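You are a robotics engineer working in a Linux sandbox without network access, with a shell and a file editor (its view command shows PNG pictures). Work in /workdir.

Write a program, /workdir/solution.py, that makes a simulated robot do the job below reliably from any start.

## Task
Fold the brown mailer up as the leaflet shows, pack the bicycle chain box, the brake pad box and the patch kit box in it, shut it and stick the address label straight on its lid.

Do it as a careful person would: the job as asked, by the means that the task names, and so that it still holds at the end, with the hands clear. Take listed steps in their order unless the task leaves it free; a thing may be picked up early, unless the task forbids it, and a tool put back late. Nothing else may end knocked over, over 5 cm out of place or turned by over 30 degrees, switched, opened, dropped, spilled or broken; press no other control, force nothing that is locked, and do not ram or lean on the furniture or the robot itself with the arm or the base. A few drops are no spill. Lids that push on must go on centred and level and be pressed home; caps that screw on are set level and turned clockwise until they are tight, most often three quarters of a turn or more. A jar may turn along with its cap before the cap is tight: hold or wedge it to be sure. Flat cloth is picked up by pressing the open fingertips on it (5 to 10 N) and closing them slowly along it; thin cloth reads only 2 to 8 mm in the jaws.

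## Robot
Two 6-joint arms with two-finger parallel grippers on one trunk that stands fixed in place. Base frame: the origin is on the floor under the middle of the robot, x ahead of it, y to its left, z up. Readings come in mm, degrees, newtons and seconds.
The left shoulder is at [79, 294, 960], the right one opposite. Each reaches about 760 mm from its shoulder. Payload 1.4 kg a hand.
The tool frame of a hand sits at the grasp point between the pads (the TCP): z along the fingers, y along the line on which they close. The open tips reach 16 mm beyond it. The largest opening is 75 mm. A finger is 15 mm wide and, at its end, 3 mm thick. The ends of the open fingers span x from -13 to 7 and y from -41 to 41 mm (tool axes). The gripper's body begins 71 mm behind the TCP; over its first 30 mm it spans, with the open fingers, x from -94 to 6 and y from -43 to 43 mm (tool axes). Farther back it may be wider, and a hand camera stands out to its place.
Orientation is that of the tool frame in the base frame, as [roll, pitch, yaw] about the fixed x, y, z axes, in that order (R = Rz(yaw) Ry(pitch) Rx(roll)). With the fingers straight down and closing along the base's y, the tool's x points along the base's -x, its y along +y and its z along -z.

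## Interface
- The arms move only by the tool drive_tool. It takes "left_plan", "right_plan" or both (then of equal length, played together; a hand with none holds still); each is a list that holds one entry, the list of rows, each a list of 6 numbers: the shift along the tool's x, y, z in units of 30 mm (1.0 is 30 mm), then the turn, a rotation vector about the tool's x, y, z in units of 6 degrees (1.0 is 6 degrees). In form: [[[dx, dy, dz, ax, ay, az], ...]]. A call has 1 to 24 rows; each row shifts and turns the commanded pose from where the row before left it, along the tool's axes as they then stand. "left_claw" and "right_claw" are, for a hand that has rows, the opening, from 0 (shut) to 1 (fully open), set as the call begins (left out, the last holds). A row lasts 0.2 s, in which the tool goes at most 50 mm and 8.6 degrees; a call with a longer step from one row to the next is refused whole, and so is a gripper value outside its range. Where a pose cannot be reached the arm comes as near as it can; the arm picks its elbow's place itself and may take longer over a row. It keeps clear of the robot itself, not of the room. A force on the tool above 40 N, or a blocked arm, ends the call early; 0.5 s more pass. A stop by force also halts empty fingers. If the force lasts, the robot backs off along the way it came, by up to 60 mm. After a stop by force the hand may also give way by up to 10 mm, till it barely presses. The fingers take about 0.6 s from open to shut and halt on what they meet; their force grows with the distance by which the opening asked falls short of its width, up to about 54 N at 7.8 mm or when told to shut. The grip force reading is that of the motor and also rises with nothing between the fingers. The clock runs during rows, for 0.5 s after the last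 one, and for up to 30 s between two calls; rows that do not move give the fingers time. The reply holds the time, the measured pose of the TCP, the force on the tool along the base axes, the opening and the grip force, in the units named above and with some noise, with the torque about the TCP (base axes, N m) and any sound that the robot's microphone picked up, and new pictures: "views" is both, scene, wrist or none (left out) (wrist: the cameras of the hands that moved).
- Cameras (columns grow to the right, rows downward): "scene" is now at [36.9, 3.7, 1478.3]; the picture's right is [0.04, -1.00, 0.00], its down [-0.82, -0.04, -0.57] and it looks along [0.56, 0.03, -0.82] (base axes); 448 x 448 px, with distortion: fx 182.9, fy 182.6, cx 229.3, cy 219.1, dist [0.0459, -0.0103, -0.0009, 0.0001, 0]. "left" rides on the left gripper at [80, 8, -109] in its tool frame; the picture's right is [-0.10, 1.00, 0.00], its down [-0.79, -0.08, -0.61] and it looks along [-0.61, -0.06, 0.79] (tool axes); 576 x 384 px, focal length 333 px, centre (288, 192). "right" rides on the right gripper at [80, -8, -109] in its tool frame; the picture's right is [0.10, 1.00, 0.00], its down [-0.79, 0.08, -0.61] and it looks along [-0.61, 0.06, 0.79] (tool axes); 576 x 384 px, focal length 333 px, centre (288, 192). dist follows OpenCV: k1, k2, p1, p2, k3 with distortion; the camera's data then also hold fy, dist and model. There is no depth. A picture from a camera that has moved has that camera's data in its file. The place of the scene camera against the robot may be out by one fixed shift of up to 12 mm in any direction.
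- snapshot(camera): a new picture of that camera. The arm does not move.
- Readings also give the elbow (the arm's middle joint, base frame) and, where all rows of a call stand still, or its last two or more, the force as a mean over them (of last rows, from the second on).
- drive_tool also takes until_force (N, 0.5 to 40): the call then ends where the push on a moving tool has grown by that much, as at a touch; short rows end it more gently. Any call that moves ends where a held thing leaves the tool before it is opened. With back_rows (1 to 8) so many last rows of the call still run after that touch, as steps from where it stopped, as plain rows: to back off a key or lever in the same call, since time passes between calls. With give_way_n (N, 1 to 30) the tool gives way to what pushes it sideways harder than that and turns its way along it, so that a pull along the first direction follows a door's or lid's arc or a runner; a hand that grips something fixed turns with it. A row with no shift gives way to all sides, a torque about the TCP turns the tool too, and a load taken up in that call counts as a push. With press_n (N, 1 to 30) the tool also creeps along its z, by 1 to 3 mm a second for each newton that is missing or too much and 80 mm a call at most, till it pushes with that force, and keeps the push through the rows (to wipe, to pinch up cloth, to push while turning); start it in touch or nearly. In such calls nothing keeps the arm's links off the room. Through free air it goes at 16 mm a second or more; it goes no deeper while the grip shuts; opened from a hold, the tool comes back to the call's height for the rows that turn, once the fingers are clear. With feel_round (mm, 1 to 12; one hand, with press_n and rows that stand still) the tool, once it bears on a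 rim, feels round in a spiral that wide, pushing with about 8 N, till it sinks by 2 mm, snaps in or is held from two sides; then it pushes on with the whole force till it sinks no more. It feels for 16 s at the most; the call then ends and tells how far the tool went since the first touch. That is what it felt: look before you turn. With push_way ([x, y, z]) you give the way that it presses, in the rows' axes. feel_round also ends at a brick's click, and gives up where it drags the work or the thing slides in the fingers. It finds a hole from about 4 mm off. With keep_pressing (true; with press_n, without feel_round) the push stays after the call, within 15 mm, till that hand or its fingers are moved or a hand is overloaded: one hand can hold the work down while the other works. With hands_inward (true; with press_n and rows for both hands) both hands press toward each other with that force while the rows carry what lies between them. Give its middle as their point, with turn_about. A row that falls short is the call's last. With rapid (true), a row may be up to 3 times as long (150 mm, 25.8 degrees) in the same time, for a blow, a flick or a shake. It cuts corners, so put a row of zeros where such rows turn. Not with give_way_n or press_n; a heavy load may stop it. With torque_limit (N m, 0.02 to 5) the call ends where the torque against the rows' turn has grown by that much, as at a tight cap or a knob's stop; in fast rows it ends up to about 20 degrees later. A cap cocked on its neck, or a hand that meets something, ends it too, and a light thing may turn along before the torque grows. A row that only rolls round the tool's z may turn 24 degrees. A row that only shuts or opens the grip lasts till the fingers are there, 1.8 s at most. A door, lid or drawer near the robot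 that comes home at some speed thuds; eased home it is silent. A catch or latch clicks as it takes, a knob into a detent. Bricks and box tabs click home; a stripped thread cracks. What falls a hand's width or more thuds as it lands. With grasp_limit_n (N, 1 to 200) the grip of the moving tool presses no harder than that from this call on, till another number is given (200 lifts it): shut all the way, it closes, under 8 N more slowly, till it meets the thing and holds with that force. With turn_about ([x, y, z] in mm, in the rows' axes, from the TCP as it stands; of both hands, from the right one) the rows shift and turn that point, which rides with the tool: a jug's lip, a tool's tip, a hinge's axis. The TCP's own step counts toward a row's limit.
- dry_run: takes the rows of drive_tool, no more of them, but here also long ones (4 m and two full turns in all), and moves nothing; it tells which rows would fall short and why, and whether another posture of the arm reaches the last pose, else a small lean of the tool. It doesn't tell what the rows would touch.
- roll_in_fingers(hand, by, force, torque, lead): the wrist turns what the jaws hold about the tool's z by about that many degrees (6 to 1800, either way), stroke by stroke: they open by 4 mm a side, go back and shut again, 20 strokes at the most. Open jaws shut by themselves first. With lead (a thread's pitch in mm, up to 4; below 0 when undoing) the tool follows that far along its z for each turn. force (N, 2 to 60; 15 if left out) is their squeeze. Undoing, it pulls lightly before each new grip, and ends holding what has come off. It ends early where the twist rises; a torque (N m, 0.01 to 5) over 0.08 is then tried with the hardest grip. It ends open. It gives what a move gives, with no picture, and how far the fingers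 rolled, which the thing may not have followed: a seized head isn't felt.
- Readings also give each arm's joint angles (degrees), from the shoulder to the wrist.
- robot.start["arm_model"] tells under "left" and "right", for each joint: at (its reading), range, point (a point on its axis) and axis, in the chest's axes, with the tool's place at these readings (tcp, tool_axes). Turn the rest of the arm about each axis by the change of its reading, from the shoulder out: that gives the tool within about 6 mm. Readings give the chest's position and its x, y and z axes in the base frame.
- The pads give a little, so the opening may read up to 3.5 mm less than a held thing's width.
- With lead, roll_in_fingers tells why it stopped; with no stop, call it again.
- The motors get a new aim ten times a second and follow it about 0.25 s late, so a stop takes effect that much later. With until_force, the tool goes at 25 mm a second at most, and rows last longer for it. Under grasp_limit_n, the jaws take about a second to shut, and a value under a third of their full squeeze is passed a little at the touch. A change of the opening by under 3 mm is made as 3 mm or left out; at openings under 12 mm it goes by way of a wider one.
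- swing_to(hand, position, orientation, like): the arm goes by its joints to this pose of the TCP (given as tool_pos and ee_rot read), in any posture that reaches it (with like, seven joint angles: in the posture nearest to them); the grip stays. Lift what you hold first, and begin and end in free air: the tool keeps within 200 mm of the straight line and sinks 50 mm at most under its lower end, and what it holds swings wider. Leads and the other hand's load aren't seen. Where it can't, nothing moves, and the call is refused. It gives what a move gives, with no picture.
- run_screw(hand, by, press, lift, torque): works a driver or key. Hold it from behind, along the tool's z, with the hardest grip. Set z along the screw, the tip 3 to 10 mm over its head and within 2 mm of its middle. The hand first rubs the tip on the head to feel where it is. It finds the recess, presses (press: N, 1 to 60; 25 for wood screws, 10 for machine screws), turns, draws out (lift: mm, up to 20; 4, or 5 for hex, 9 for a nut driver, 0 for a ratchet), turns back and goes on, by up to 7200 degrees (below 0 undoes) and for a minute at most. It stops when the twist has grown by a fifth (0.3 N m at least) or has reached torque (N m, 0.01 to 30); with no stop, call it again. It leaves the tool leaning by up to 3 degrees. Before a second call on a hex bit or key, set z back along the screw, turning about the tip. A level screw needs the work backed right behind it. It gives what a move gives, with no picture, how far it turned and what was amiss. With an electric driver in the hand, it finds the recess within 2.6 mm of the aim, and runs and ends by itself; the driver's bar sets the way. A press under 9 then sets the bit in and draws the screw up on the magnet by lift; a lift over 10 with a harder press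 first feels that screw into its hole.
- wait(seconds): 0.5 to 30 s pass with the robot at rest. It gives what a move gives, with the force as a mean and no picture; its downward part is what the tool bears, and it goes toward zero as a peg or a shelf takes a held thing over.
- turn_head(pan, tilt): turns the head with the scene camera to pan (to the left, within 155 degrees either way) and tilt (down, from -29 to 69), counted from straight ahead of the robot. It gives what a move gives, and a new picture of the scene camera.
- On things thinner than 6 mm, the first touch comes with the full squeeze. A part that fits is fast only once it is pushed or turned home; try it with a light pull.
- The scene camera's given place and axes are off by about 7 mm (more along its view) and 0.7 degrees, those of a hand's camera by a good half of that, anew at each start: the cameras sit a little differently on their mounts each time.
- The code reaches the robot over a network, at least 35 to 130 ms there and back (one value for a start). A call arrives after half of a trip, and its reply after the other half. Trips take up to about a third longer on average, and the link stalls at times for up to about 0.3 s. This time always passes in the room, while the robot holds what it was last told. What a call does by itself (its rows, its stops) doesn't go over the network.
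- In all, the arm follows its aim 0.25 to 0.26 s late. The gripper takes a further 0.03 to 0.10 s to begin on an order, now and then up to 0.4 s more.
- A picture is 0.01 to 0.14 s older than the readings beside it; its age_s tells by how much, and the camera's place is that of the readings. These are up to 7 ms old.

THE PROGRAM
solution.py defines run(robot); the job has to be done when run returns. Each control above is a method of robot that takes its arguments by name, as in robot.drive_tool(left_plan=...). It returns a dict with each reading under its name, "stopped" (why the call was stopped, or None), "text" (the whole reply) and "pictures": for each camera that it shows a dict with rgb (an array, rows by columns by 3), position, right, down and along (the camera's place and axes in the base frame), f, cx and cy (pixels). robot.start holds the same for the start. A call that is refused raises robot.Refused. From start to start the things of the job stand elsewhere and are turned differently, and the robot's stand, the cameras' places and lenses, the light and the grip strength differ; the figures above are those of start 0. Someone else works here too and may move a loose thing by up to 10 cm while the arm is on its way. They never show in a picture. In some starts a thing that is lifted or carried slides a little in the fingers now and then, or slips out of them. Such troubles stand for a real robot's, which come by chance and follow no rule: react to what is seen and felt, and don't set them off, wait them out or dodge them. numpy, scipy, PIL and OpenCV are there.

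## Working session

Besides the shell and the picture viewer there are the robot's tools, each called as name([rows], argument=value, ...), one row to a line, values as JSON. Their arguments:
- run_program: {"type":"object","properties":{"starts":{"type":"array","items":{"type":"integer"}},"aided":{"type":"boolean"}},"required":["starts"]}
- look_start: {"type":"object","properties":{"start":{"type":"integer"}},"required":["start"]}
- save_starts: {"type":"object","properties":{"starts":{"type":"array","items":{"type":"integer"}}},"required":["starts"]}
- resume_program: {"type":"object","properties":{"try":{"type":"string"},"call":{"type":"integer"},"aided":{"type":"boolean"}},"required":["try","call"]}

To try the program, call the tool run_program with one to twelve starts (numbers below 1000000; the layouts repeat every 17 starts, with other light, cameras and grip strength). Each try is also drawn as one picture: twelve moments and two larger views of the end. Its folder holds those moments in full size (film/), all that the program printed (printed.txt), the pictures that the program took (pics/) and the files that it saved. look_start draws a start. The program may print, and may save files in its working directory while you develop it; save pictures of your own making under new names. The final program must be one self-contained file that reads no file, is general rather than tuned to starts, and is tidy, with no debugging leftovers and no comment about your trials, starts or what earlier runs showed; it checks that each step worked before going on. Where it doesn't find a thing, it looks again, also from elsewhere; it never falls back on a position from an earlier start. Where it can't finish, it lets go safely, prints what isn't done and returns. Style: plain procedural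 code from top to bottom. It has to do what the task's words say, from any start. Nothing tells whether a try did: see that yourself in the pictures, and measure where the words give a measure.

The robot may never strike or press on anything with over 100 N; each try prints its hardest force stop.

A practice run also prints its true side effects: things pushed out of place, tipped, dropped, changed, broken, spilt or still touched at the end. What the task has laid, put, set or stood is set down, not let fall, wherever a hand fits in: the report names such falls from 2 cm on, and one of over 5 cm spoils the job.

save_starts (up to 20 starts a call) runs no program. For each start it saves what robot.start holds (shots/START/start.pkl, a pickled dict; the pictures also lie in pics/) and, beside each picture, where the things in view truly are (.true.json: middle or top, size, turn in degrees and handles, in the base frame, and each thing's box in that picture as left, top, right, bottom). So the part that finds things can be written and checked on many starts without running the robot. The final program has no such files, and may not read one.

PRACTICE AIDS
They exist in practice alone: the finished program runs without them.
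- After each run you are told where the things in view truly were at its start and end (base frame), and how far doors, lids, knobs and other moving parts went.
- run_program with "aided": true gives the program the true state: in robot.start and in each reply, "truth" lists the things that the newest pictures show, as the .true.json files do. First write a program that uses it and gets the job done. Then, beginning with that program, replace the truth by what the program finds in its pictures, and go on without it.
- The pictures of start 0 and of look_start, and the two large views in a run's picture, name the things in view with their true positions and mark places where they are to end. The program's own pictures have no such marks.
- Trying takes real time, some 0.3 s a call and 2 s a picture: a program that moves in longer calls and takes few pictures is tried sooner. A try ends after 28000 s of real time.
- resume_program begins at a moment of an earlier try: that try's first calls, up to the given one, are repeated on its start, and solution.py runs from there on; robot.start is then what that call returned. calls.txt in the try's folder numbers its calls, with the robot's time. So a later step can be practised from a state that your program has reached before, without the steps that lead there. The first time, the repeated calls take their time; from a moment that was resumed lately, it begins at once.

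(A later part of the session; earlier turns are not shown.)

```bash
cd /workdir; wc -l dev/*.py; cat build.sh last.sh
```

```text
   48 dev/base.py
  215 dev/core.py
   29 dev/e1.py
   19 dev/e10.py
   32 dev/e11.py
   33 dev/e12.py
   20 dev/e13.py
   21 dev/e14.py
   16 dev/e15.py
   19 dev/e16.py
   19 dev/e17.py
    7 dev/e18.py
   18 dev/e19.py
   22 dev/e2.py
   17 dev/e20.py
   21 dev/e21.py
    8 dev/e22.py
    8 dev/e23.py
    5 dev/e24.py
   19 dev/e3.py
   35 dev/e4.py
   27 dev/e5.py
   15 dev/e6.py
   30 dev/e7.py
   38 dev/e8.py
   28 dev/e9.py
   18 dev/kin.py
   22 dev/log.py
   23 dev/mailer.py
   72 dev/plan.py
   15 dev/sheet.py
   58 dev/skills.py
   61 dev/steps.py
   79 dev/vis.py
 1117 total
cd /workdir; cat dev/base.py dev/vis.py dev/core.py dev/mailer.py dev/skills.py dev/steps.py "$@" dev/log.py > solution.py; python3 -m py_compile solution.py
d=$(ls -d /workdir/runs/*/ | tail -1); cat ${d}out.txt | tail -${N:-60}; [ -n "$1" ] && python3 /workdir/dev/sheet.py $d "$@"
```

```bash
cd /workdir; cat dev/base.py dev/core.py
```

```text
import numpy as np, pickle, cv2, math
from scipy.spatial.transform import Rotation as Rot
from scipy.optimize import least_squares
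np.set_printoptions(precision=1, suppress=True, linewidth=160)
def cs(a): a = math.radians(a); return math.cos(a), math.sin(a)
def rx(a): c, s = cs(a); return np.array([[1, 0, 0], [0, c, -s], [0, s, c]])
def ry(a): c, s = cs(a); return np.array([[c, 0, s], [0, 1, 0], [-s, 0, c]])
def rz(a): c, s = cs(a); return np.array([[c, -s, 0], [s, c, 0], [0, 0, 1]])
def eul(R): return Rot.from_matrix(R).as_euler('xyz', degrees=True).tolist()
def mat(e): return Rot.from_euler('xyz', e, degrees=True).as_matrix()
DOWN = np.diag([-1., 1, -1])
KP = {'left': np.array([[60,300,919],[80,300,960],[80,300,1224],[20,300,1469],[20,300,1543],[20,300,1543.]]),
      'right': np.array([[60,-300,919],[80,-300,960],[80,-300,1224],[20,-300,1469],[20,-300,1543],[20,-300,1543.]])}
KA = {'left': np.array([[0,0,-1],[0,1,0],[0,1,0],[0,1,0],[-1,0,0],[0,1,0.]]),
      'right': np.array([[0,0,1],[0,1,0],[0,1,0],[0,1,0],[1,0,0],[0,1,0.]])}
KT = {'left': (np.array([64,133.7,1543.]), np.array([[1,0,0],[0,0,-1],[0,1,0.]])),
      'right': (np.array([64,-133.7,1543.]), np.array([[1,0,0],[0,0,1],[0,-1,0.]]))}
QLO = np.array([-148,-88,2,-88,2,-118.]); QHI = np.array([173,118,175,88,178,118.])
def rod(a, t):
    K = np.array([[0,-a[2],a[1]],[a[2],0,-a[0]],[-a[1],a[0],0]])
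    return np.eye(3)+np.sin(t)*K+(1-np.cos(t))*K@K
def fk(h, q, full=False):
    R = np.eye(3); t = np.zeros(3); P=[]; A=[]
    for i in range(6):
        p = R@KP[h][i]+t; a = R@KA[h][i]; P.append(p); A.append(a)
        M = rod(a, np.radians(q[i])); R = M@R; t = M@(t-p)+p
    if full: return R@KT[h][0]+t, R@KT[h][1], np.array(P), np.array(A)
    return R@KT[h][0]+t, R@KT[h][1]
def ik(h, p, R):
    """Closed form, elbow up.  Returns joint angles (deg) or None."""
    s = 1 if h == 'left' else -1
    w = np.asarray(p, float) - 166.3*R[:, 2] - 44*R[:, 0]
    d = w - np.array([60, 300*s, 960]); az = np.arctan2(d[1], d[0]); r = np.hypot(d[0], d[1]) - 20
    Z = rod([0, 0, 1.], -az); z = Z@R[:, 2]
    q6 = np.arccos(np.clip(-s*z[1], -1, 1)); ph = np.arctan2(z[0], z[2]) % (2*np.pi)
    if ph > 1.6*np.pi: ph -= 2*np.pi
    r -= 74*np.sin(ph); hz = d[2] - 74*np.cos(ph)
    l1 = 264; l2 = np.hypot(60, 245); D = np.hypot(r, hz); c = (D*D-l1*l1-l2*l2)/(2*l1*l2)
    if abs(c) > 1: return None
    e = np.arccos(c); q2 = np.arctan2(r, hz) - np.arctan2(l2*np.sin(e), l1+l2*np.cos(e)); q4 = e + np.arctan2(60, 245)
    q = np.degrees([-s*az, q2, q4, ph-q2-q4, q6, 0])
    R0 = rz(math.degrees(az))@ry(math.degrees(ph))@rx(-s*q[4])@KT[h][1]; M = R0.T@R
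    q[5] = np.degrees(np.arctan2(M[1, 0], M[0, 0]))*(-s)
    return q
def margin(h, p, R):
    q = ik(h, p, R)
    return -99 if q is None else float(np.min(np.minimum(q-QLO, QHI-q)))
def q6(r, h): return np.delete(np.array(r[h+'_joint angles'], float), 2)
TABLE = 750.; CARD = 3.
HANDS = ('left', 'right')
SIDE = {'left': 1, 'right': -1}
S = {}
def unit(v): v = np.asarray(v, float); return v/np.linalg.norm(v)
def rv(R): return Rot.from_matrix(R).as_rotvec()
def ex(w): return Rot.from_rotvec(w).as_matrix()
def P(*a): print(*a, file=S['out'], flush=True)
def begin(robot):
    S.update(robot=robot, read=robot.start, cal={h: np.zeros(15) for h in HANDS}, views=[], tips={h: [] for h in HANDS}, out=open('out.txt', 'w'))
    S['cmd'] = {h: read_pose(h) for h in HANDS}
def read_pose(h): return np.array(S['read'][h+'_tool_pos'], float), mat(S['read'][h+'_ee_rot'])
def shifted(h, p, R, off):
    q = ik(h, p, R)
    if q is None: q = q6(S['read'], h); p0, R0 = fk(h, q); p1, R1 = fk(h, q+off); return p+p1-p0, R1@R0.T@R
    return fk(h, q+off)
def pose(h):
    q = q6(S['read'], h); p0, R0 = fk(h, q); p1, R1 = fk(h, q+S['cal'][h][:6]); p, R = read_pose(h)
    return p+p1-p0+S['cal'][h][12:], R1@R0.T@R
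def to_cmd(h, p, R): return shifted(h, p-S['cal'][h][12:], R, -S['cal'][h][:6])
def aim(h): p, R = shifted(h, *S['cmd'][h], S['cal'][h][:6]); return p+S['cal'][h][12:], R
def camera(h, p, R, cal):
    return R@MOUNT[h][1]@ex(np.radians(cal[9:12])), p+R@(MOUNT[h][0]+cal[6:9])
def note(r):
    if 'time' in r: S['read'] = r
    return r
def swing(h, p, R):
    pc, Rc = to_cmd(h, np.array(p, float), R)
    r = note(S['robot'].swing_to(hand=h, position=pc.tolist(), orientation=eul(Rc)))
    S['cmd'][h] = read_pose(h) if r['stopped'] else (pc, Rc)
    if r['stopped']: P('STOP', r['stopped'])
    return r
def between(a, b, t): return a[0]+(b[0]-a[0])*t, a[1]@ex(rv(a[1].T@b[1])*t)
def drive(cmds, claw=None, **kw):
    """cmds: hand -> list of commanded poses, one a row"""
    n = max(len(c) for c in cmds.values()); last = {k: kw.pop(k) for k in ('views',) if k in kw}
    for i in range(0, n, 24):
        args = dict(kw); ends = {}
        for h, c in cmds.items():
            c = (c+[c[-1]]*n)[i:min(n, i+24)]; rows = []; p, R = S['cmd'][h]
            for p1, R1 in c:
                rows.append(np.r_[R.T@(p1-p)/30, np.degrees(rv(R.T@R1))/6].tolist()); p, R = p1, R1
            args[h+'_plan'] = [rows]; ends[h] = (p, R)
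            if claw and h in claw and i == 0: args[h+'_claw'] = float(np.clip(claw[h]/75, 0, 1))
        if i+24 >= n: args.update(last)
        r = note(S['robot'].drive_tool(**args)); S['cmd'].update(ends)
        if 'short' in r['text']: P('SHORT', [l[-60:] for l in r['text'].split('\n') if 'short' in l])
        if r['stopped']:
            P('STOP', r['stopped'])
            for h in cmds: S['cmd'][h] = read_pose(h)
            break
    return r
def go(paths, step=25., turn=7., claw=None, rest=0, **kw):
    """paths: hand -> list of true poses; hands pass their waypoints together"""
    n = max(len(w) for w in paths.values()); out = {h: [] for h in paths}; cur = {h: aim(h) for h in paths}
    for i in range(n):
        nxt = {h: (np.array(w[min(i, len(w)-1)][0], float), w[min(i, len(w)-1)][1]) for h, w in paths.items()}
        k = int(np.ceil(max(max(np.linalg.norm(nxt[h][0]-cur[h][0])/step, np.degrees(np.linalg.norm(rv(cur[h][1].T@nxt[h][1])))/turn, 1e-6) for h in paths)))
        for h in paths: out[h] += [to_cmd(h, *between(cur[h], nxt[h], (j+1)/k)) for j in range(k)]
        cur = nxt
    for h in paths: out[h] += [out[h][-1]]*rest
    return drive(out, claw, **kw)
def grip(claw, rows=2, **kw): return drive({h: [S['cmd'][h]]*rows for h in claw}, claw, **kw)
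def settle(goals, tol=0.8, tries=3):
    for _ in range(tries):
        todo = {}
        for h, (p, R) in goals.items():
            pm, Rm = pose(h); pa, Ra = aim(h)
            if np.linalg.norm(p-pm) > tol: todo[h] = [(pa+(p-pm), R@Rm.T@Ra)]
        if not todo: break
        go(todo)
def photo(h): 
    r = S['robot'].snapshot(camera=h); S['truth'] = r.get('truth'); return r['pictures'][h]
def box_frame(b=None):
    b = S['box'] if b is None else b
    return rz(b[2]), np.array([b[0], b[1], TABLE+CARD])
def W(x, y, z=0.):
    Rm, tm = box_frame(); return Rm@np.array([x, y, z-CARD], float)+tm
def survey(h, pic=None):
    pic = photo(h) if pic is None else pic; t = find_tips(pic, h, S['read'][h+'_width'])
    if t is not None: S['tips'][h].append((S['read'][h+'_width'], t, pic))
    R, c = camera(h, *pose(h), S['cal'][h]); Rm, tm = box_frame(); f = fit_flat(pic, R, c, Rm, tm)
    if f is None or len(f[2]) < 60: P('no fit'); return False
    q = q6(S['read'], h); p0, R0 = fk(h, q); p, Rr = read_pose(h)
    T = np.eye(6); T[3:, 3:] = Rm.T
    cov = T@f[7]@T.T+np.diag([np.radians(.15)**2]*3+[.6**2]*3)
    S['views'].append(dict(h=h, q=q, dp=p-p0, dR=R0.T@Rr, R=Rm.T@f[0], c=Rm.T@(f[1]-tm), white=np.linalg.inv(np.linalg.cholesky(cov)), lay=S['lay']))
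    P('view', h, len(f[2]), np.round(np.median(abs(f[2])), 2), t is not None)
    return True
def calibrate():
    lays = sorted({v['lay'] for v in S['views']}); S['lays'][S['lay']] = S['box']
    sig = np.array([.5, .5, .5, 2.5, 2.5, 2.5, 3, 3, 3, .35, .35, .35, 5, 5, 4])
    def res(x):
        cal = {'left': x[:15], 'right': x[15:30]}; out = [x[:30]/np.tile(sig, 2)]
        for v in S['views']:
            h = v['h']; i = 30+3*lays.index(v['lay']); Rm, tm = box_frame(x[i:i+3])
            p, R = fk(h, v['q']+cal[h][:6]); Rc, c = camera(h, p+v['dp']+cal[h][12:], R@v['dR'], cal[h])
            out.append(v['white']@np.r_[rv(v['R'].T@Rm.T@Rc), Rm.T@(c-tm)-v['c']])
        for h in HANDS:
            Rc, c = camera(h, np.zeros(3), np.eye(3), cal[h])
            for w, t, pic in S['tips'][h]: out.append((project(pic, Rc, c, tip_points(w))-t).ravel()/.6)
        return np.concatenate(out)
    s = least_squares(res, np.concatenate([S['cal']['left'], S['cal']['right']]+[S['lays'][k] for k in lays]), loss='soft_l1', f_scale=2)
    S['cal'] = {'left': s.x[:15], 'right': s.x[15:30]}
    for i, k in enumerate(lays): S['lays'][k] = s.x[30+3*i:33+3*i]
    S['box'] = S['lays'][S['lay']]
    P('cal', s.x[:15], s.x[15:30], S['box'], 'rms', np.round(np.sqrt(np.mean(s.fun**2)), 2))
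def hand_R(z, y):
    z = unit(z); y = unit(np.array(y, float)-z*(np.array(y, float)@z)); return np.array([np.cross(y, z), y, z]).T
def view_pose(h, target, yaw, pitch, roll, dist):
    s = SIDE[h]; R = rz(-s*yaw)@ry(-pitch)@rx(s*roll)@DOWN
    return np.array(target)-R@unit([-0.42, 0, 0.9])*dist-R@MOUNT[h][0], R
PARK = {'left': (np.array([230., 300, 960]), rz(-30)@DOWN), 'right': (np.array([230., -300, 960]), rz(30)@DOWN)}
def survey_all():
    for h in HANDS:
        for k, (yaw, pitch, roll, dist) in enumerate([(0, 5, 0, 350), (75, 5, 0, 330), (10, 15, -30, 330), (45, 25, 15, 320)]):
            for extra in (0, 5, 10, 15, 20, 25):
                p, R = view_pose(h, W(0, 15), yaw, pitch+extra, roll, dist)
                if margin(h, p, R) > 5: break
            p[2] = max(p[2], 860)
            swing(h, p, R); grip({h: 75 if k in (0, 3) else 0}, 3); survey(h)
        calibrate(); swing(h, *PARK[h])
def truth(names=None, cam='scene'):
    r = S['robot'].snapshot(camera=cam); T = r.get('truth') or []
    return ' '.join('%s=%s' % (''.join(w[0] for w in t['name'].split()[2:]), round(t['now'])) if 'now' in t else 'BOX%s %s t%s' % (t['centre'], t['yaw'], t['tilt']) for t in T if t['name'].startswith('brown mailer') and 'centre' in t)
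def restore(robot, path):
    begin(robot); S.update(pickle.load(open(path, 'rb'))); S['read'] = robot.start
def keep(name):
    pickle.dump({k: v for k, v in S.items() if k not in ('robot', 'out')}, open(name+'.pkl', 'wb')); P('KEEP', name, S.get('base', 0)+len(S['robot'].log)-1)
def M(p): Rm, tm = box_frame(); return Rm.T@(np.array(p)-tm)+[0, 0, CARD]
def BR(): return rz(S['box'][2])
def TIP(w=0, s=0): return np.array([0., s*(w/2+1.7), 16.])
def place(pt, R, tip=TIP()): return W(*pt)-R@tip, R
def where(h, tip=TIP()): p, R = pose(h); return M(p+R@tip)
def HR(h, yaw=0, pitch=0, roll=0):
    """yaw 0: body toward the lid, jaws across; yaw>0 body turns to the far side; pitch>0 fingers lean to the body's side; roll>0 fingers lean to the far side"""
    s = SIDE[h]; return BR()@rz(90-s*yaw)@ry(-pitch)@rx(-s*roll)@DOWN
def put(h, pt, R, tip=TIP()): return place((-SIDE[h]*pt[0], pt[1], pt[2]), R, tip)
def got(h, tip=TIP()): return where(h, tip)*[-SIDE[h], 1, 1]
def other(h): return 'right' if h == 'left' else 'left'
def capsules(h, p, R):
    q = ik(h, p, R)
    if q is None: return None
    _, _, J, _ = fk(h, q, True); T = lambda *v: p+R@np.array(v, float)
    return [(J[1], J[2], 45), (J[2], J[3], 42), (J[3], J[4], 42), (J[4], T(-44, 0, -110), 36), (T(-78, 26, -86), T(-8, 26, -86), 20), (T(-78, -26, -86), T(-8, -26, -86), 20),
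            (T(0, 0, 5), T(-25, 0, -60), 10), (T(-20, 0, -112), T(80, 0, -112), 16)]
def beads(caps):
    t = np.linspace(0, 1, 9)[:, None]
    return np.vstack([a+(b-a)*t for a, b, r in caps]), np.repeat([r for a, b, r in caps], 9)
def gap(A, B):
    a, ra = beads(capsules('left', *A)); b, rb = beads(capsules('right', *B))
    return (np.linalg.norm(a[:, None]-b, axis=2)-ra[:, None]-rb).min()
STIFF = np.array([80, 80, 80, 10.5, 10.5, 10.5]); STICK = np.array([.2, .3, .2, .3, .3, .3])
def pushing(h, pR, F, tip=TIP()):
    """the aim that makes the tip, resting at this pose, push with F"""
    p, R = pR; q = ik(h, p, R); _, _, J, A = fk(h, q, True)
    dq = np.degrees(np.einsum('ij,ij->i', A, np.cross((p+R@tip-J)/1000, F))/STIFF)
    return fk(h, q+dq+STICK*np.tanh(dq/.2))
def angles(T, only=None):
    d = {''.join(w[0] for w in t['name'].split()[2:]): round(t['now']) for t in T or [] if t['name'].startswith('brown mailer') and 'now' in t}
    b = [t for t in T or [] if t['name'] == 'brown mailer']
    return ' '.join('%s=%d' % (k, v) for k, v in sorted(d.items()) if (v if only is None else k in only))+(' B%s %d t%d' % (np.array(b[0]['centre']).astype(int), b[0]['yaw'], b[0]['tilt']) if b else '')
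def seen(h, tip):
    pic = photo(h); p, R = pose(h); Rc, c = camera(h, p, R, S['cal'][h]); f = fit_flat(pic, Rc, c, *box_frame())
    if f is None: return None
    Rt = f[0]@(R.T@Rc).T; return M(f[1]-Rt@(R.T@(c-p))+Rt@tip)*[-SIDE[h], 1, 1]
def hold(h, pt, o, force=20., up=50):
    R = HR(h, *o); hp = put(h, pt, R)
    go({h: [put(h, (pt[0], pt[1], pt[2]+up), R)]}, claw={h: 0})
    go({h: [put(h, (pt[0], pt[1], pt[2]+8), R), hp, pushing(h, hp, [0, 0, -force])]}, step=8, rest=1); S['held', h] = (pt, R)
def unhold(h, up=50):
    pt, R = S['held', h]; go({h: [put(h, pt, R), put(h, (pt[0], pt[1], pt[2]+up), R)]}, step=12)
def retruth(cam):
    photo(cam); b = [t for t in S['truth'] if t['name'] == 'brown mailer']
    if b: S['box'] = np.array([b[0]['centre'][0], b[0]['centre'][1], b[0]['yaw']])+S['gauge']
    P('box', S['box'], angles(S['truth']))
def MIR(h): return np.diag([-SIDE[h], 1., 1])
def hand(h, z, x):
    """orientation from the fingers' direction and the camera's side, in the hand's mirrored mailer frame"""
    z = unit(BR()@MIR(h)@np.array(z, float)); x = BR()@MIR(h)@np.array(x, float); x = unit(x-z*(x@z))
    return np.array([x, np.cross(z, x), z]).T
def vec(h, v): return BR()@MIR(h)@np.array(v, float)
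def finger(h, R, w, side): return TIP(w, np.sign(R[:, 1]@vec(h, side)))
def force(h): return MIR(h)@BR().T@-np.array(S['read'][h+'_wrist_force'])
def C(a): return math.cos(math.radians(a))
def Sn(a): return math.sin(math.radians(a))
def again(robot, run, call):
    begin(robot); S.update(pickle.loads(pickle.load(open('/workdir/runs/%s/states.pkl' % run, 'rb'))[call])); S['base'] = call
    if 'time' in robot.start: S['read'] = robot.start
def mark(name): P('MARK', name, S.get('base', 0)+len(S['robot'].log)-1)
def true(key):
    return [t['now'] for t in S['truth'] if 'now' in t and ''.join(w[0] for w in t['name'].split()[2:]) == key][0]
def lag(h):
    """how far the joints trail their command, degrees"""
    return ik(h, *S['cmd'][h])-ik(h, *read_pose(h))
def led(h, pR, d):
    q = ik(h, *pR)
    if q is None: raise RuntimeError('out of reach %s %s' % (h, M(pR[0])))
    return fk(h, q+d)
def track(h, poses, gain=1., most=(4, 6, 5, 16, 14, 8), **kw):
    """follows the poses one by one, leading the command by the lag that the load causes"""
    for pR in poses:
        r = go({h: [led(h, pR, np.clip(lag(h)*gain, -np.array(most), most))]}, **kw)
        if r['stopped']: break
    return r
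def relax(h):
    """takes the command back to where the hand is, so that it does not jump when it lets go"""
    go({h: [pose(h)]}, step=10, rest=1)
def setup(robot):
    begin(robot); m = [t for t in robot.start['truth'] if t['name'] == 'brown mailer'][0]; b = np.array([m['centre'][0], m['centre'][1], m['yaw']])
    S['box'] = b.copy(); S['lay'] = 0; S['lays'] = {}
    for h in HANDS: swing(h, *PARK[h])
    survey_all(); S['gauge'] = S['box']-b; mark('cal')
def tbox(cam):
    photo(cam); b = [t for t in S['truth'] if t['name'] == 'brown mailer'][0]; return np.array([b['centre'][0], b['centre'][1], b['yaw']])
```

```bash
cd /workdir; cat dev/mailer.py dev/skills.py dev/steps.py dev/e24.py dev/log.py
```

```text
def mirror(poly): return [(-x, y) for x, y in poly[::-1]]
def both(poly): return poly+mirror(poly)
PANELS = {'base': (None, None, None, both([(88.4, -49.2), (88.4, 49.2)])),
          'fw': ('base', (0, -49.2), (-1, 0), both([(0.1, -93.8), (5, -95.2), (8.7, -99), (10, -104), (85, -104), (85, -49.2)])),
          'bw': ('base', (0, 49.2), (1, 0), both([(85, 49.2), (85, 104)])),
          'l': ('bw', (0, 104), (1, 0), both([(80, 104), (77, 107), (77, 199)])),
          'tf': ('l', (0, 199), (1, 0), both([(72.8, 199), (72.8, 226), (70.3, 236), (63.3, 244.3), (50, 248.2)]))}
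for k, s in (('r', 1), ('l', -1)):
    for name, parent, x, poly in [('fe', 'fw', 85, [(85, -102), (104.4, -101.2), (130, -86), (130, -56.2), (127.5, -52.7), (85, -52.7)]),
                                  ('be', 'bw', 85, [(85, 52.7), (127.5, 52.7), (130, 56.2), (130, 86), (104.4, 101.2), (85, 102)]),
                                  ('lw', 'l', 77, [(77, 107), (80.3, 107), (90.9, 110.1), (102.2, 117.5), (113.8, 132.1), (123.3, 147.6), (123.3, 176.5), (77, 192)]),
                                  ('ow', 'base', 88.4, [(88.4, -50.7), (143.6, -50.7), (143.6, 50.7), (88.4, 50.7)]),
                                  ('wt', k+'ow', 143.6, [(143.6, -46.7), (150.3, -46.5), (150.3, 46.5), (143.6, 46.7)]),
                                  ('iw', k+'wt', 150.3, [(150.3, -46.5), (203.8, -44), (203.8, 44), (150.3, 46.5)])]:
        PANELS[k+name] = (parent, (s*x, 0), (0, -s), poly if s > 0 else mirror(poly))
def frames(ang):
    """panel -> (R, t) that take flat coordinates (z from the card's middle) to the mailer's frame"""
    F = {'base': (np.eye(3), np.array([0, 0, 1.5]))}
    for name, (parent, pt, axis, poly) in PANELS.items():
        if parent:
            R = rod([axis[0], axis[1], 0], np.radians(ang.get(name, 0))); c = np.array([pt[0], pt[1], 0.]); Rp, tp = F[parent]
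            F[name] = (Rp@R, Rp@(c-R@c)+tp)
    return F
U_, Y_, Z_ = np.eye(3)
def st(h, n, t=TIP(), pic=True):
    if pic: photo(h)
    P(n, got(h, t), force(h), angles(S['truth']) if pic else '')
def press(h, pt, R, f, tip=TIP(), up=45):
    go({h: [put(h, np.add(pt, [0, 0, up]), R, tip)]})
    hp = put(h, pt, R, tip)
    go({h: [put(h, np.add(pt, [0, 0, 8]), R, tip), hp, pushing(h, hp, [0, 0, -f], tip)]}, step=8, rest=1); S['held', h] = (pt, R, tip)
def lift(h, up=50):
    pt, R, tip = S['held', h]; go({h: [put(h, pt, R, tip), put(h, np.add(pt, [0, 0, up]), R, tip)]}, step=12)
def drag(h, goal, f=8.):
    start = S['box'].copy(); pt = (0, 0, 3)
    ori = lambda: hand(h, -Z_, (.5, -1, 0))
    swing(h, *put(h, (0, 0, 50), ori())); grip({h: 75}); press(h, pt, ori(), f)
    n = int(max(np.linalg.norm(goal[:2]-start[:2])/15, abs(goal[2]-start[2])/4))+1; lead = np.zeros(3)
    for s in list(np.linspace(0, 1, n+1)[1:])+[1, 1]:
        S['box'] = start+(goal-start)*s; p, R = put(h, pt, ori())
        go({h: [pushing(h, (p+lead, R), [0, 0, -f])]})
        e = p-pose(h)[0]; lead[:2] += .8*e[:2]
    st(h, 'dragged'); S['held', h] = (pt, ori(), TIP()); lift(h)
def wall_hand(h, d, lam): return hand(h, -(C(lam)*d+Sn(lam)*U_), C(lam)*U_-Sn(lam)*d)
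def front_dir(a): return np.array([0, -C(a), Sn(a)])
def back_dir(a): return np.array([0, C(a), Sn(a)])
FRONT = np.array([0, -49.2, 1.5]); BACK = np.array([0, 49.2, 1.5])
def catch(h, at, out, pivot, length, top, back, n=8., side=0.):
    """lifts a flat edge by friction; out: away from the crease"""
    at = np.array(at, float); out = np.array(out, float)
    R = hand(h, -out*Sn(6.5)-Z_*C(6.5), np.cross(Z_, out) if out[1] else -Y_); t = finger(h, R, 50, out)
    way = lambda a: out*C(a)+Z_*Sn(a)
    arc = lambda a, r: put(h, pivot+way(a)*r, R, t)
    push = lambda a, r, n, up: pushing(h, arc(a, r), vec(h, -n*way(a)+up*way(a+90)+side*n*np.cross(Z_, out)), t)
    def radius(): g = got(h, t)-pivot; return np.hypot(g@out, g[2])
    swing(h, *put(h, pivot+out*(length+9)+Z_*50, R, t))
    go({h: [put(h, pivot+out*(length+9)+Z_*30, R, t)]}, claw={h: 50})
    go({h: [put(h, pivot+out*(length+9)+Z_*6, R, t), push(0, length+9, 0, -2)]}, step=8, rest=1)
    go({h: [push(0, length+2, 1, -2), push(0, length+2, .6*n, -2)]}, step=6, rest=1)
    go({h: [push(0, radius(), n, -2)]}, step=6, rest=1)
    for a in np.arange(top % 8, top+1, 8.): go({h: [push(a, radius(), n, 1.5 if a > 8 else .7)]}, step=5)
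    st(h, 'top', t); S['robot'].wait(seconds=2)
    r = radius()
    go({h: [push(top+(back-top)*s, r, n*(1-s), 1.5*(1-s)) for s in (.25, .5, .75, 1)]+[arc(back, r+22)]}, step=6); st(h, 'out', t)
WALLS = {'fw': (FRONT, front_dir), 'bw': (BACK, back_dir)}
def wall_angle(h, key):
    n = MIR(h)@BR().T@pose(h)[1][:, 1]; return math.degrees(math.atan2(n[1]*(1 if key == 'fw' else -1), n[2])) % 180
def on_wall(h, key, u, r, lam, a):
    piv, way = WALLS[key]; return put(h, piv+u*U_+r*way(a), wall_hand(h, way(a), lam))
def turn_wall(h, key, u, r, lam, a0, a1, goal=None, f=4.):
    at_ = lambda a, f: pushing(h, on_wall(h, key, u, r, lam, a), [0, 0, -f])
    start = S['box'].copy(); goal = start if goal is None else np.array(goal, float); path = []
    for s in np.linspace(0, 1, 9): S['box'] = start+(goal-start)*min(1, 1.6*s); path.append(at_(a0+(a1-a0)*s, f*s))
    go({h: path}, turn=5, rest=1); a = a1
    for _ in range(3):
        e = a1-wall_angle(h, key)
        if abs(e) < 1: break
        a += e; go({h: [at_(a, f)]}, rest=1)
    st(h, 'top cmd %.0f hand %.1f' % (a, wall_angle(h, key))); S['robot'].wait(seconds=3); rest = .585*a1
    go({h: [at_(x, 0) for x in np.linspace(a, rest+2, 6)]}, rest=1); relax(h); st(h, 'back hand %.1f' % wall_angle(h, key))
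    grip({h: 30}, 3); p, R = aim(h); go({h: [(p-70*R[:, 2], R)]}); st(h, 'free')
EDGE = np.array([5, 0, 16.])
def park(h): swing(h, *PARK[h])
def look(h): retruth(h)
def shove(h, poses, tip=TIP(), tol=1.2, tries=5, **kw):
    """pushes through the poses and goes on until the last one is reached"""
    track(h, poses, **kw)
    for _ in range(tries):
        p, R = pose(h)
        if np.linalg.norm(p+R@tip-poses[-1][0]-poses[-1][1]@tip) < tol: break
        track(h, poses[-1:], rest=1, **kw)
def ease(h, poses, **kw):
    """goes back through the poses while the lead fades"""
    d = lag(h); n = len(poses); go({h: [led(h, pR, d*(1-(i+1)/n)) for i, pR in enumerate(poses)]}, **kw)
def upright(h, p):
    r = np.r_[p[:2]-[60, 300*SIDE[h]], 0]; lean = np.clip((np.linalg.norm(r)-430)/4.5, 0, 35)
    return ex(np.radians(lean)*unit(np.cross(r, Z_)))@DOWN
def slide(goal, pts, f=8.):
    start = S['box'].copy(); goal = np.array(goal, float)
    def spot(h, s): Rm, tm = box_frame(start+(goal-start)*s*1.15); return Rm@[*pts[h], 0]+tm
    R = {h: upright(h, spot(h, .5)) for h in HANDS}; at_ = lambda h, p: (p-R[h]@TIP(), R[h])
    for h in HANDS: swing(h, *at_(h, spot(h, 0)+45*Z_))
    grip({h: 0 for h in HANDS})
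    go({h: [at_(h, spot(h, 0)+8*Z_), at_(h, spot(h, 0)), pushing(h, at_(h, spot(h, 0)), -f*Z_)] for h in HANDS}, step=10, rest=1)
    way = {h: spot(h, 1)-spot(h, 0) for h in HANDS}; n = int(max(np.linalg.norm(w) for w in way.values())/10)+2
    def drag_(h, s, k): v = spot(h, s+.02)-spot(h, s-.02); return pushing(h, at_(h, spot(h, s)), k*.55*f*unit(v+1e-6)*min(1, np.linalg.norm(way[h])/10)-f*Z_)
    go({h: [drag_(h, s, 1) for s in np.linspace(0, 1, n)]+[drag_(h, 1, 1), drag_(h, 1, 0), at_(h, spot(h, 1)), at_(h, spot(h, 1)+45*Z_)] for h in HANDS}, step=10)
    S['box'] = goal
def tip_up():
    R = hand('left', (-Sn(52)*C(15), -Sn(52)*Sn(15), -C(52)), U_)
    swing('left', *put('left', (28, 96, 60), R, EDGE)); grip({'left': 0}); press('left', (28, 96, 3), R, 22, EDGE)
    catch('right', (62, -104), -Y_, np.array([62, 49.2, 0]), 153, 46, 24, 7.5, -.2)
def stand(b):
    h = 'right'; u, r, lam = 55, 28, 35
    def carry(a, d=None):
        d = front_dir(np.interp(a, [20, 55, 90, 112], [45, 66, 92, 112]) if d is None else d)
        return put(h, BACK+u*U_+98.4*front_dir(a)+r*d, wall_hand(h, d, lam))
    R = wall_hand(h, front_dir(48), lam); p = put(h, BACK+u*U_+(98.4+r)*front_dir(b), R)[0]
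    go({h: [(p-70*R[:, 2], R)]}, claw={h: 40}); go({h: [(p-30*R[:, 2], R), (p, R)]}, step=12); settle({h: (p, R)}); grip({h: 0}, 5)
    track(h, [carry(a) for a in (22, 34, 46, 58, 70, 80, 90, 98, 105, 105)]); st(h, 'up'); S['robot'].wait(seconds=3)
    ease(h, [carry(a) for a in (95, 80, 66)], step=12); st(h, 'back')
    pt, R, tip = S['held', 'left']; lift('left', 20); go({'left': [put('left', (110, 96, 80), R, tip)]}); park('left')
    go({h: [carry(a, 70) for a in (50, 35, 20, 10, 5)]}, step=12); S['box'] = np.array([385, 35, -67.])
    go({h: [carry(5, 70), carry(0, 70)]}, step=8, turn=3, rest=1); st(h, 'down')
    turn_wall(h, 'fw', u, r, lam, 70, 85); look(h); park(h)
def back_wall(b):
    h = 'left'; a = max(b, 52); u, r, lam = 97, 42, 48
    p, R = on_wall(h, 'bw', u, r, lam, a); p = p+vec(h, 80*(back_dir(b)-back_dir(a)))*[1, 1, .3]
    swing(h, p-50*R[:, 2], R); grip({h: 40}); settle({h: (p-50*R[:, 2], R)}); st(h, 'pre'); track(h, [(p-25*R[:, 2], R), (p, R)]); st(h, 'in'); grip({h: 0}, 5); st(h, 'shut'); mark('backpinch')
    turn_wall(h, 'bw', u, r, lam, a, 150, (420, 55, -97)); look(h); park(h)
def hold_flap(h, f=22):
    R = HR(h, -30, 0, 38); swing(h, *put(h, (135, 12, 90), R)); grip({h: 0}); press(h, (114, 12, 3), R, f, up=25)
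def leave_flap(h):
    pt, R, tip = S['held', h]; lift(h, 15); go({h: [put(h, (150, 12, 90), R)]}); park(h)
def front_wall(b, top=150):
    h = 'right'; hold_flap('left'); R = wall_hand(h, front_dir(45), 25); u = -30
    at_ = lambda a, r=42: put(h, FRONT+u*U_+r*front_dir(a)-4.5*front_dir(a+90), R)
    a0 = min(b-18, 70); p = at_(a0)[0]
    swing(h, p-50*R[:, 2], R); grip({h: 0}); go({h: [(p, R)]}, step=12)
    shove(h, [at_(a) for a in np.linspace(a0, top, 9)[1:]]); st(h, 'top'); S['robot'].wait(seconds=3)
    ease(h, [at_(a) for a in np.linspace(top, 85, 6)[1:]], step=10); p = at_(70)[0]; go({h: [(p, R), (p-50*R[:, 2], R)]}); st(h, 'free')
    leave_flap('left'); look(h); park(h)
def main(robot):
    again(robot,'031_start12',55)
    stand(18); mark('stood')
    back_wall(true('bw')); mark('back')
    front_wall(true('fw')); mark('front')
def light(v):
    if isinstance(v, dict): return {k: light(x) for k, x in v.items() if k not in ('rgb', 'robot', 'out', 'text')}
    if isinstance(v, (list, tuple)): return type(v)(light(x) for x in v)
    return v
class Log:
    """Development only: records every call and its reply."""
    def __init__(s, robot):
        s.r = robot; s.log = [('start', {}, robot.start)]; s.start = robot.start; s.Refused = robot.Refused; s.states = {}
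    def state(s): s.states[S.get('base', 0)+len(s.log)-1] = pickle.dumps(light(S))
    def __getattr__(s, n):
        f = getattr(s.r, n)
        def g(**k):
            s.state(); r = f(**k); s.log.append((n, k, r)); return r
        return g
    def save(s):
        s.state(); pickle.dump(s.log, open('log.pkl', 'wb')); pickle.dump(s.states, open('states.pkl', 'wb'))
def run(robot):
    L = Log(robot)
    try: main(L)
    except Exception:
        import traceback; P(traceback.format_exc()[-900:])
    finally: L.save()
```

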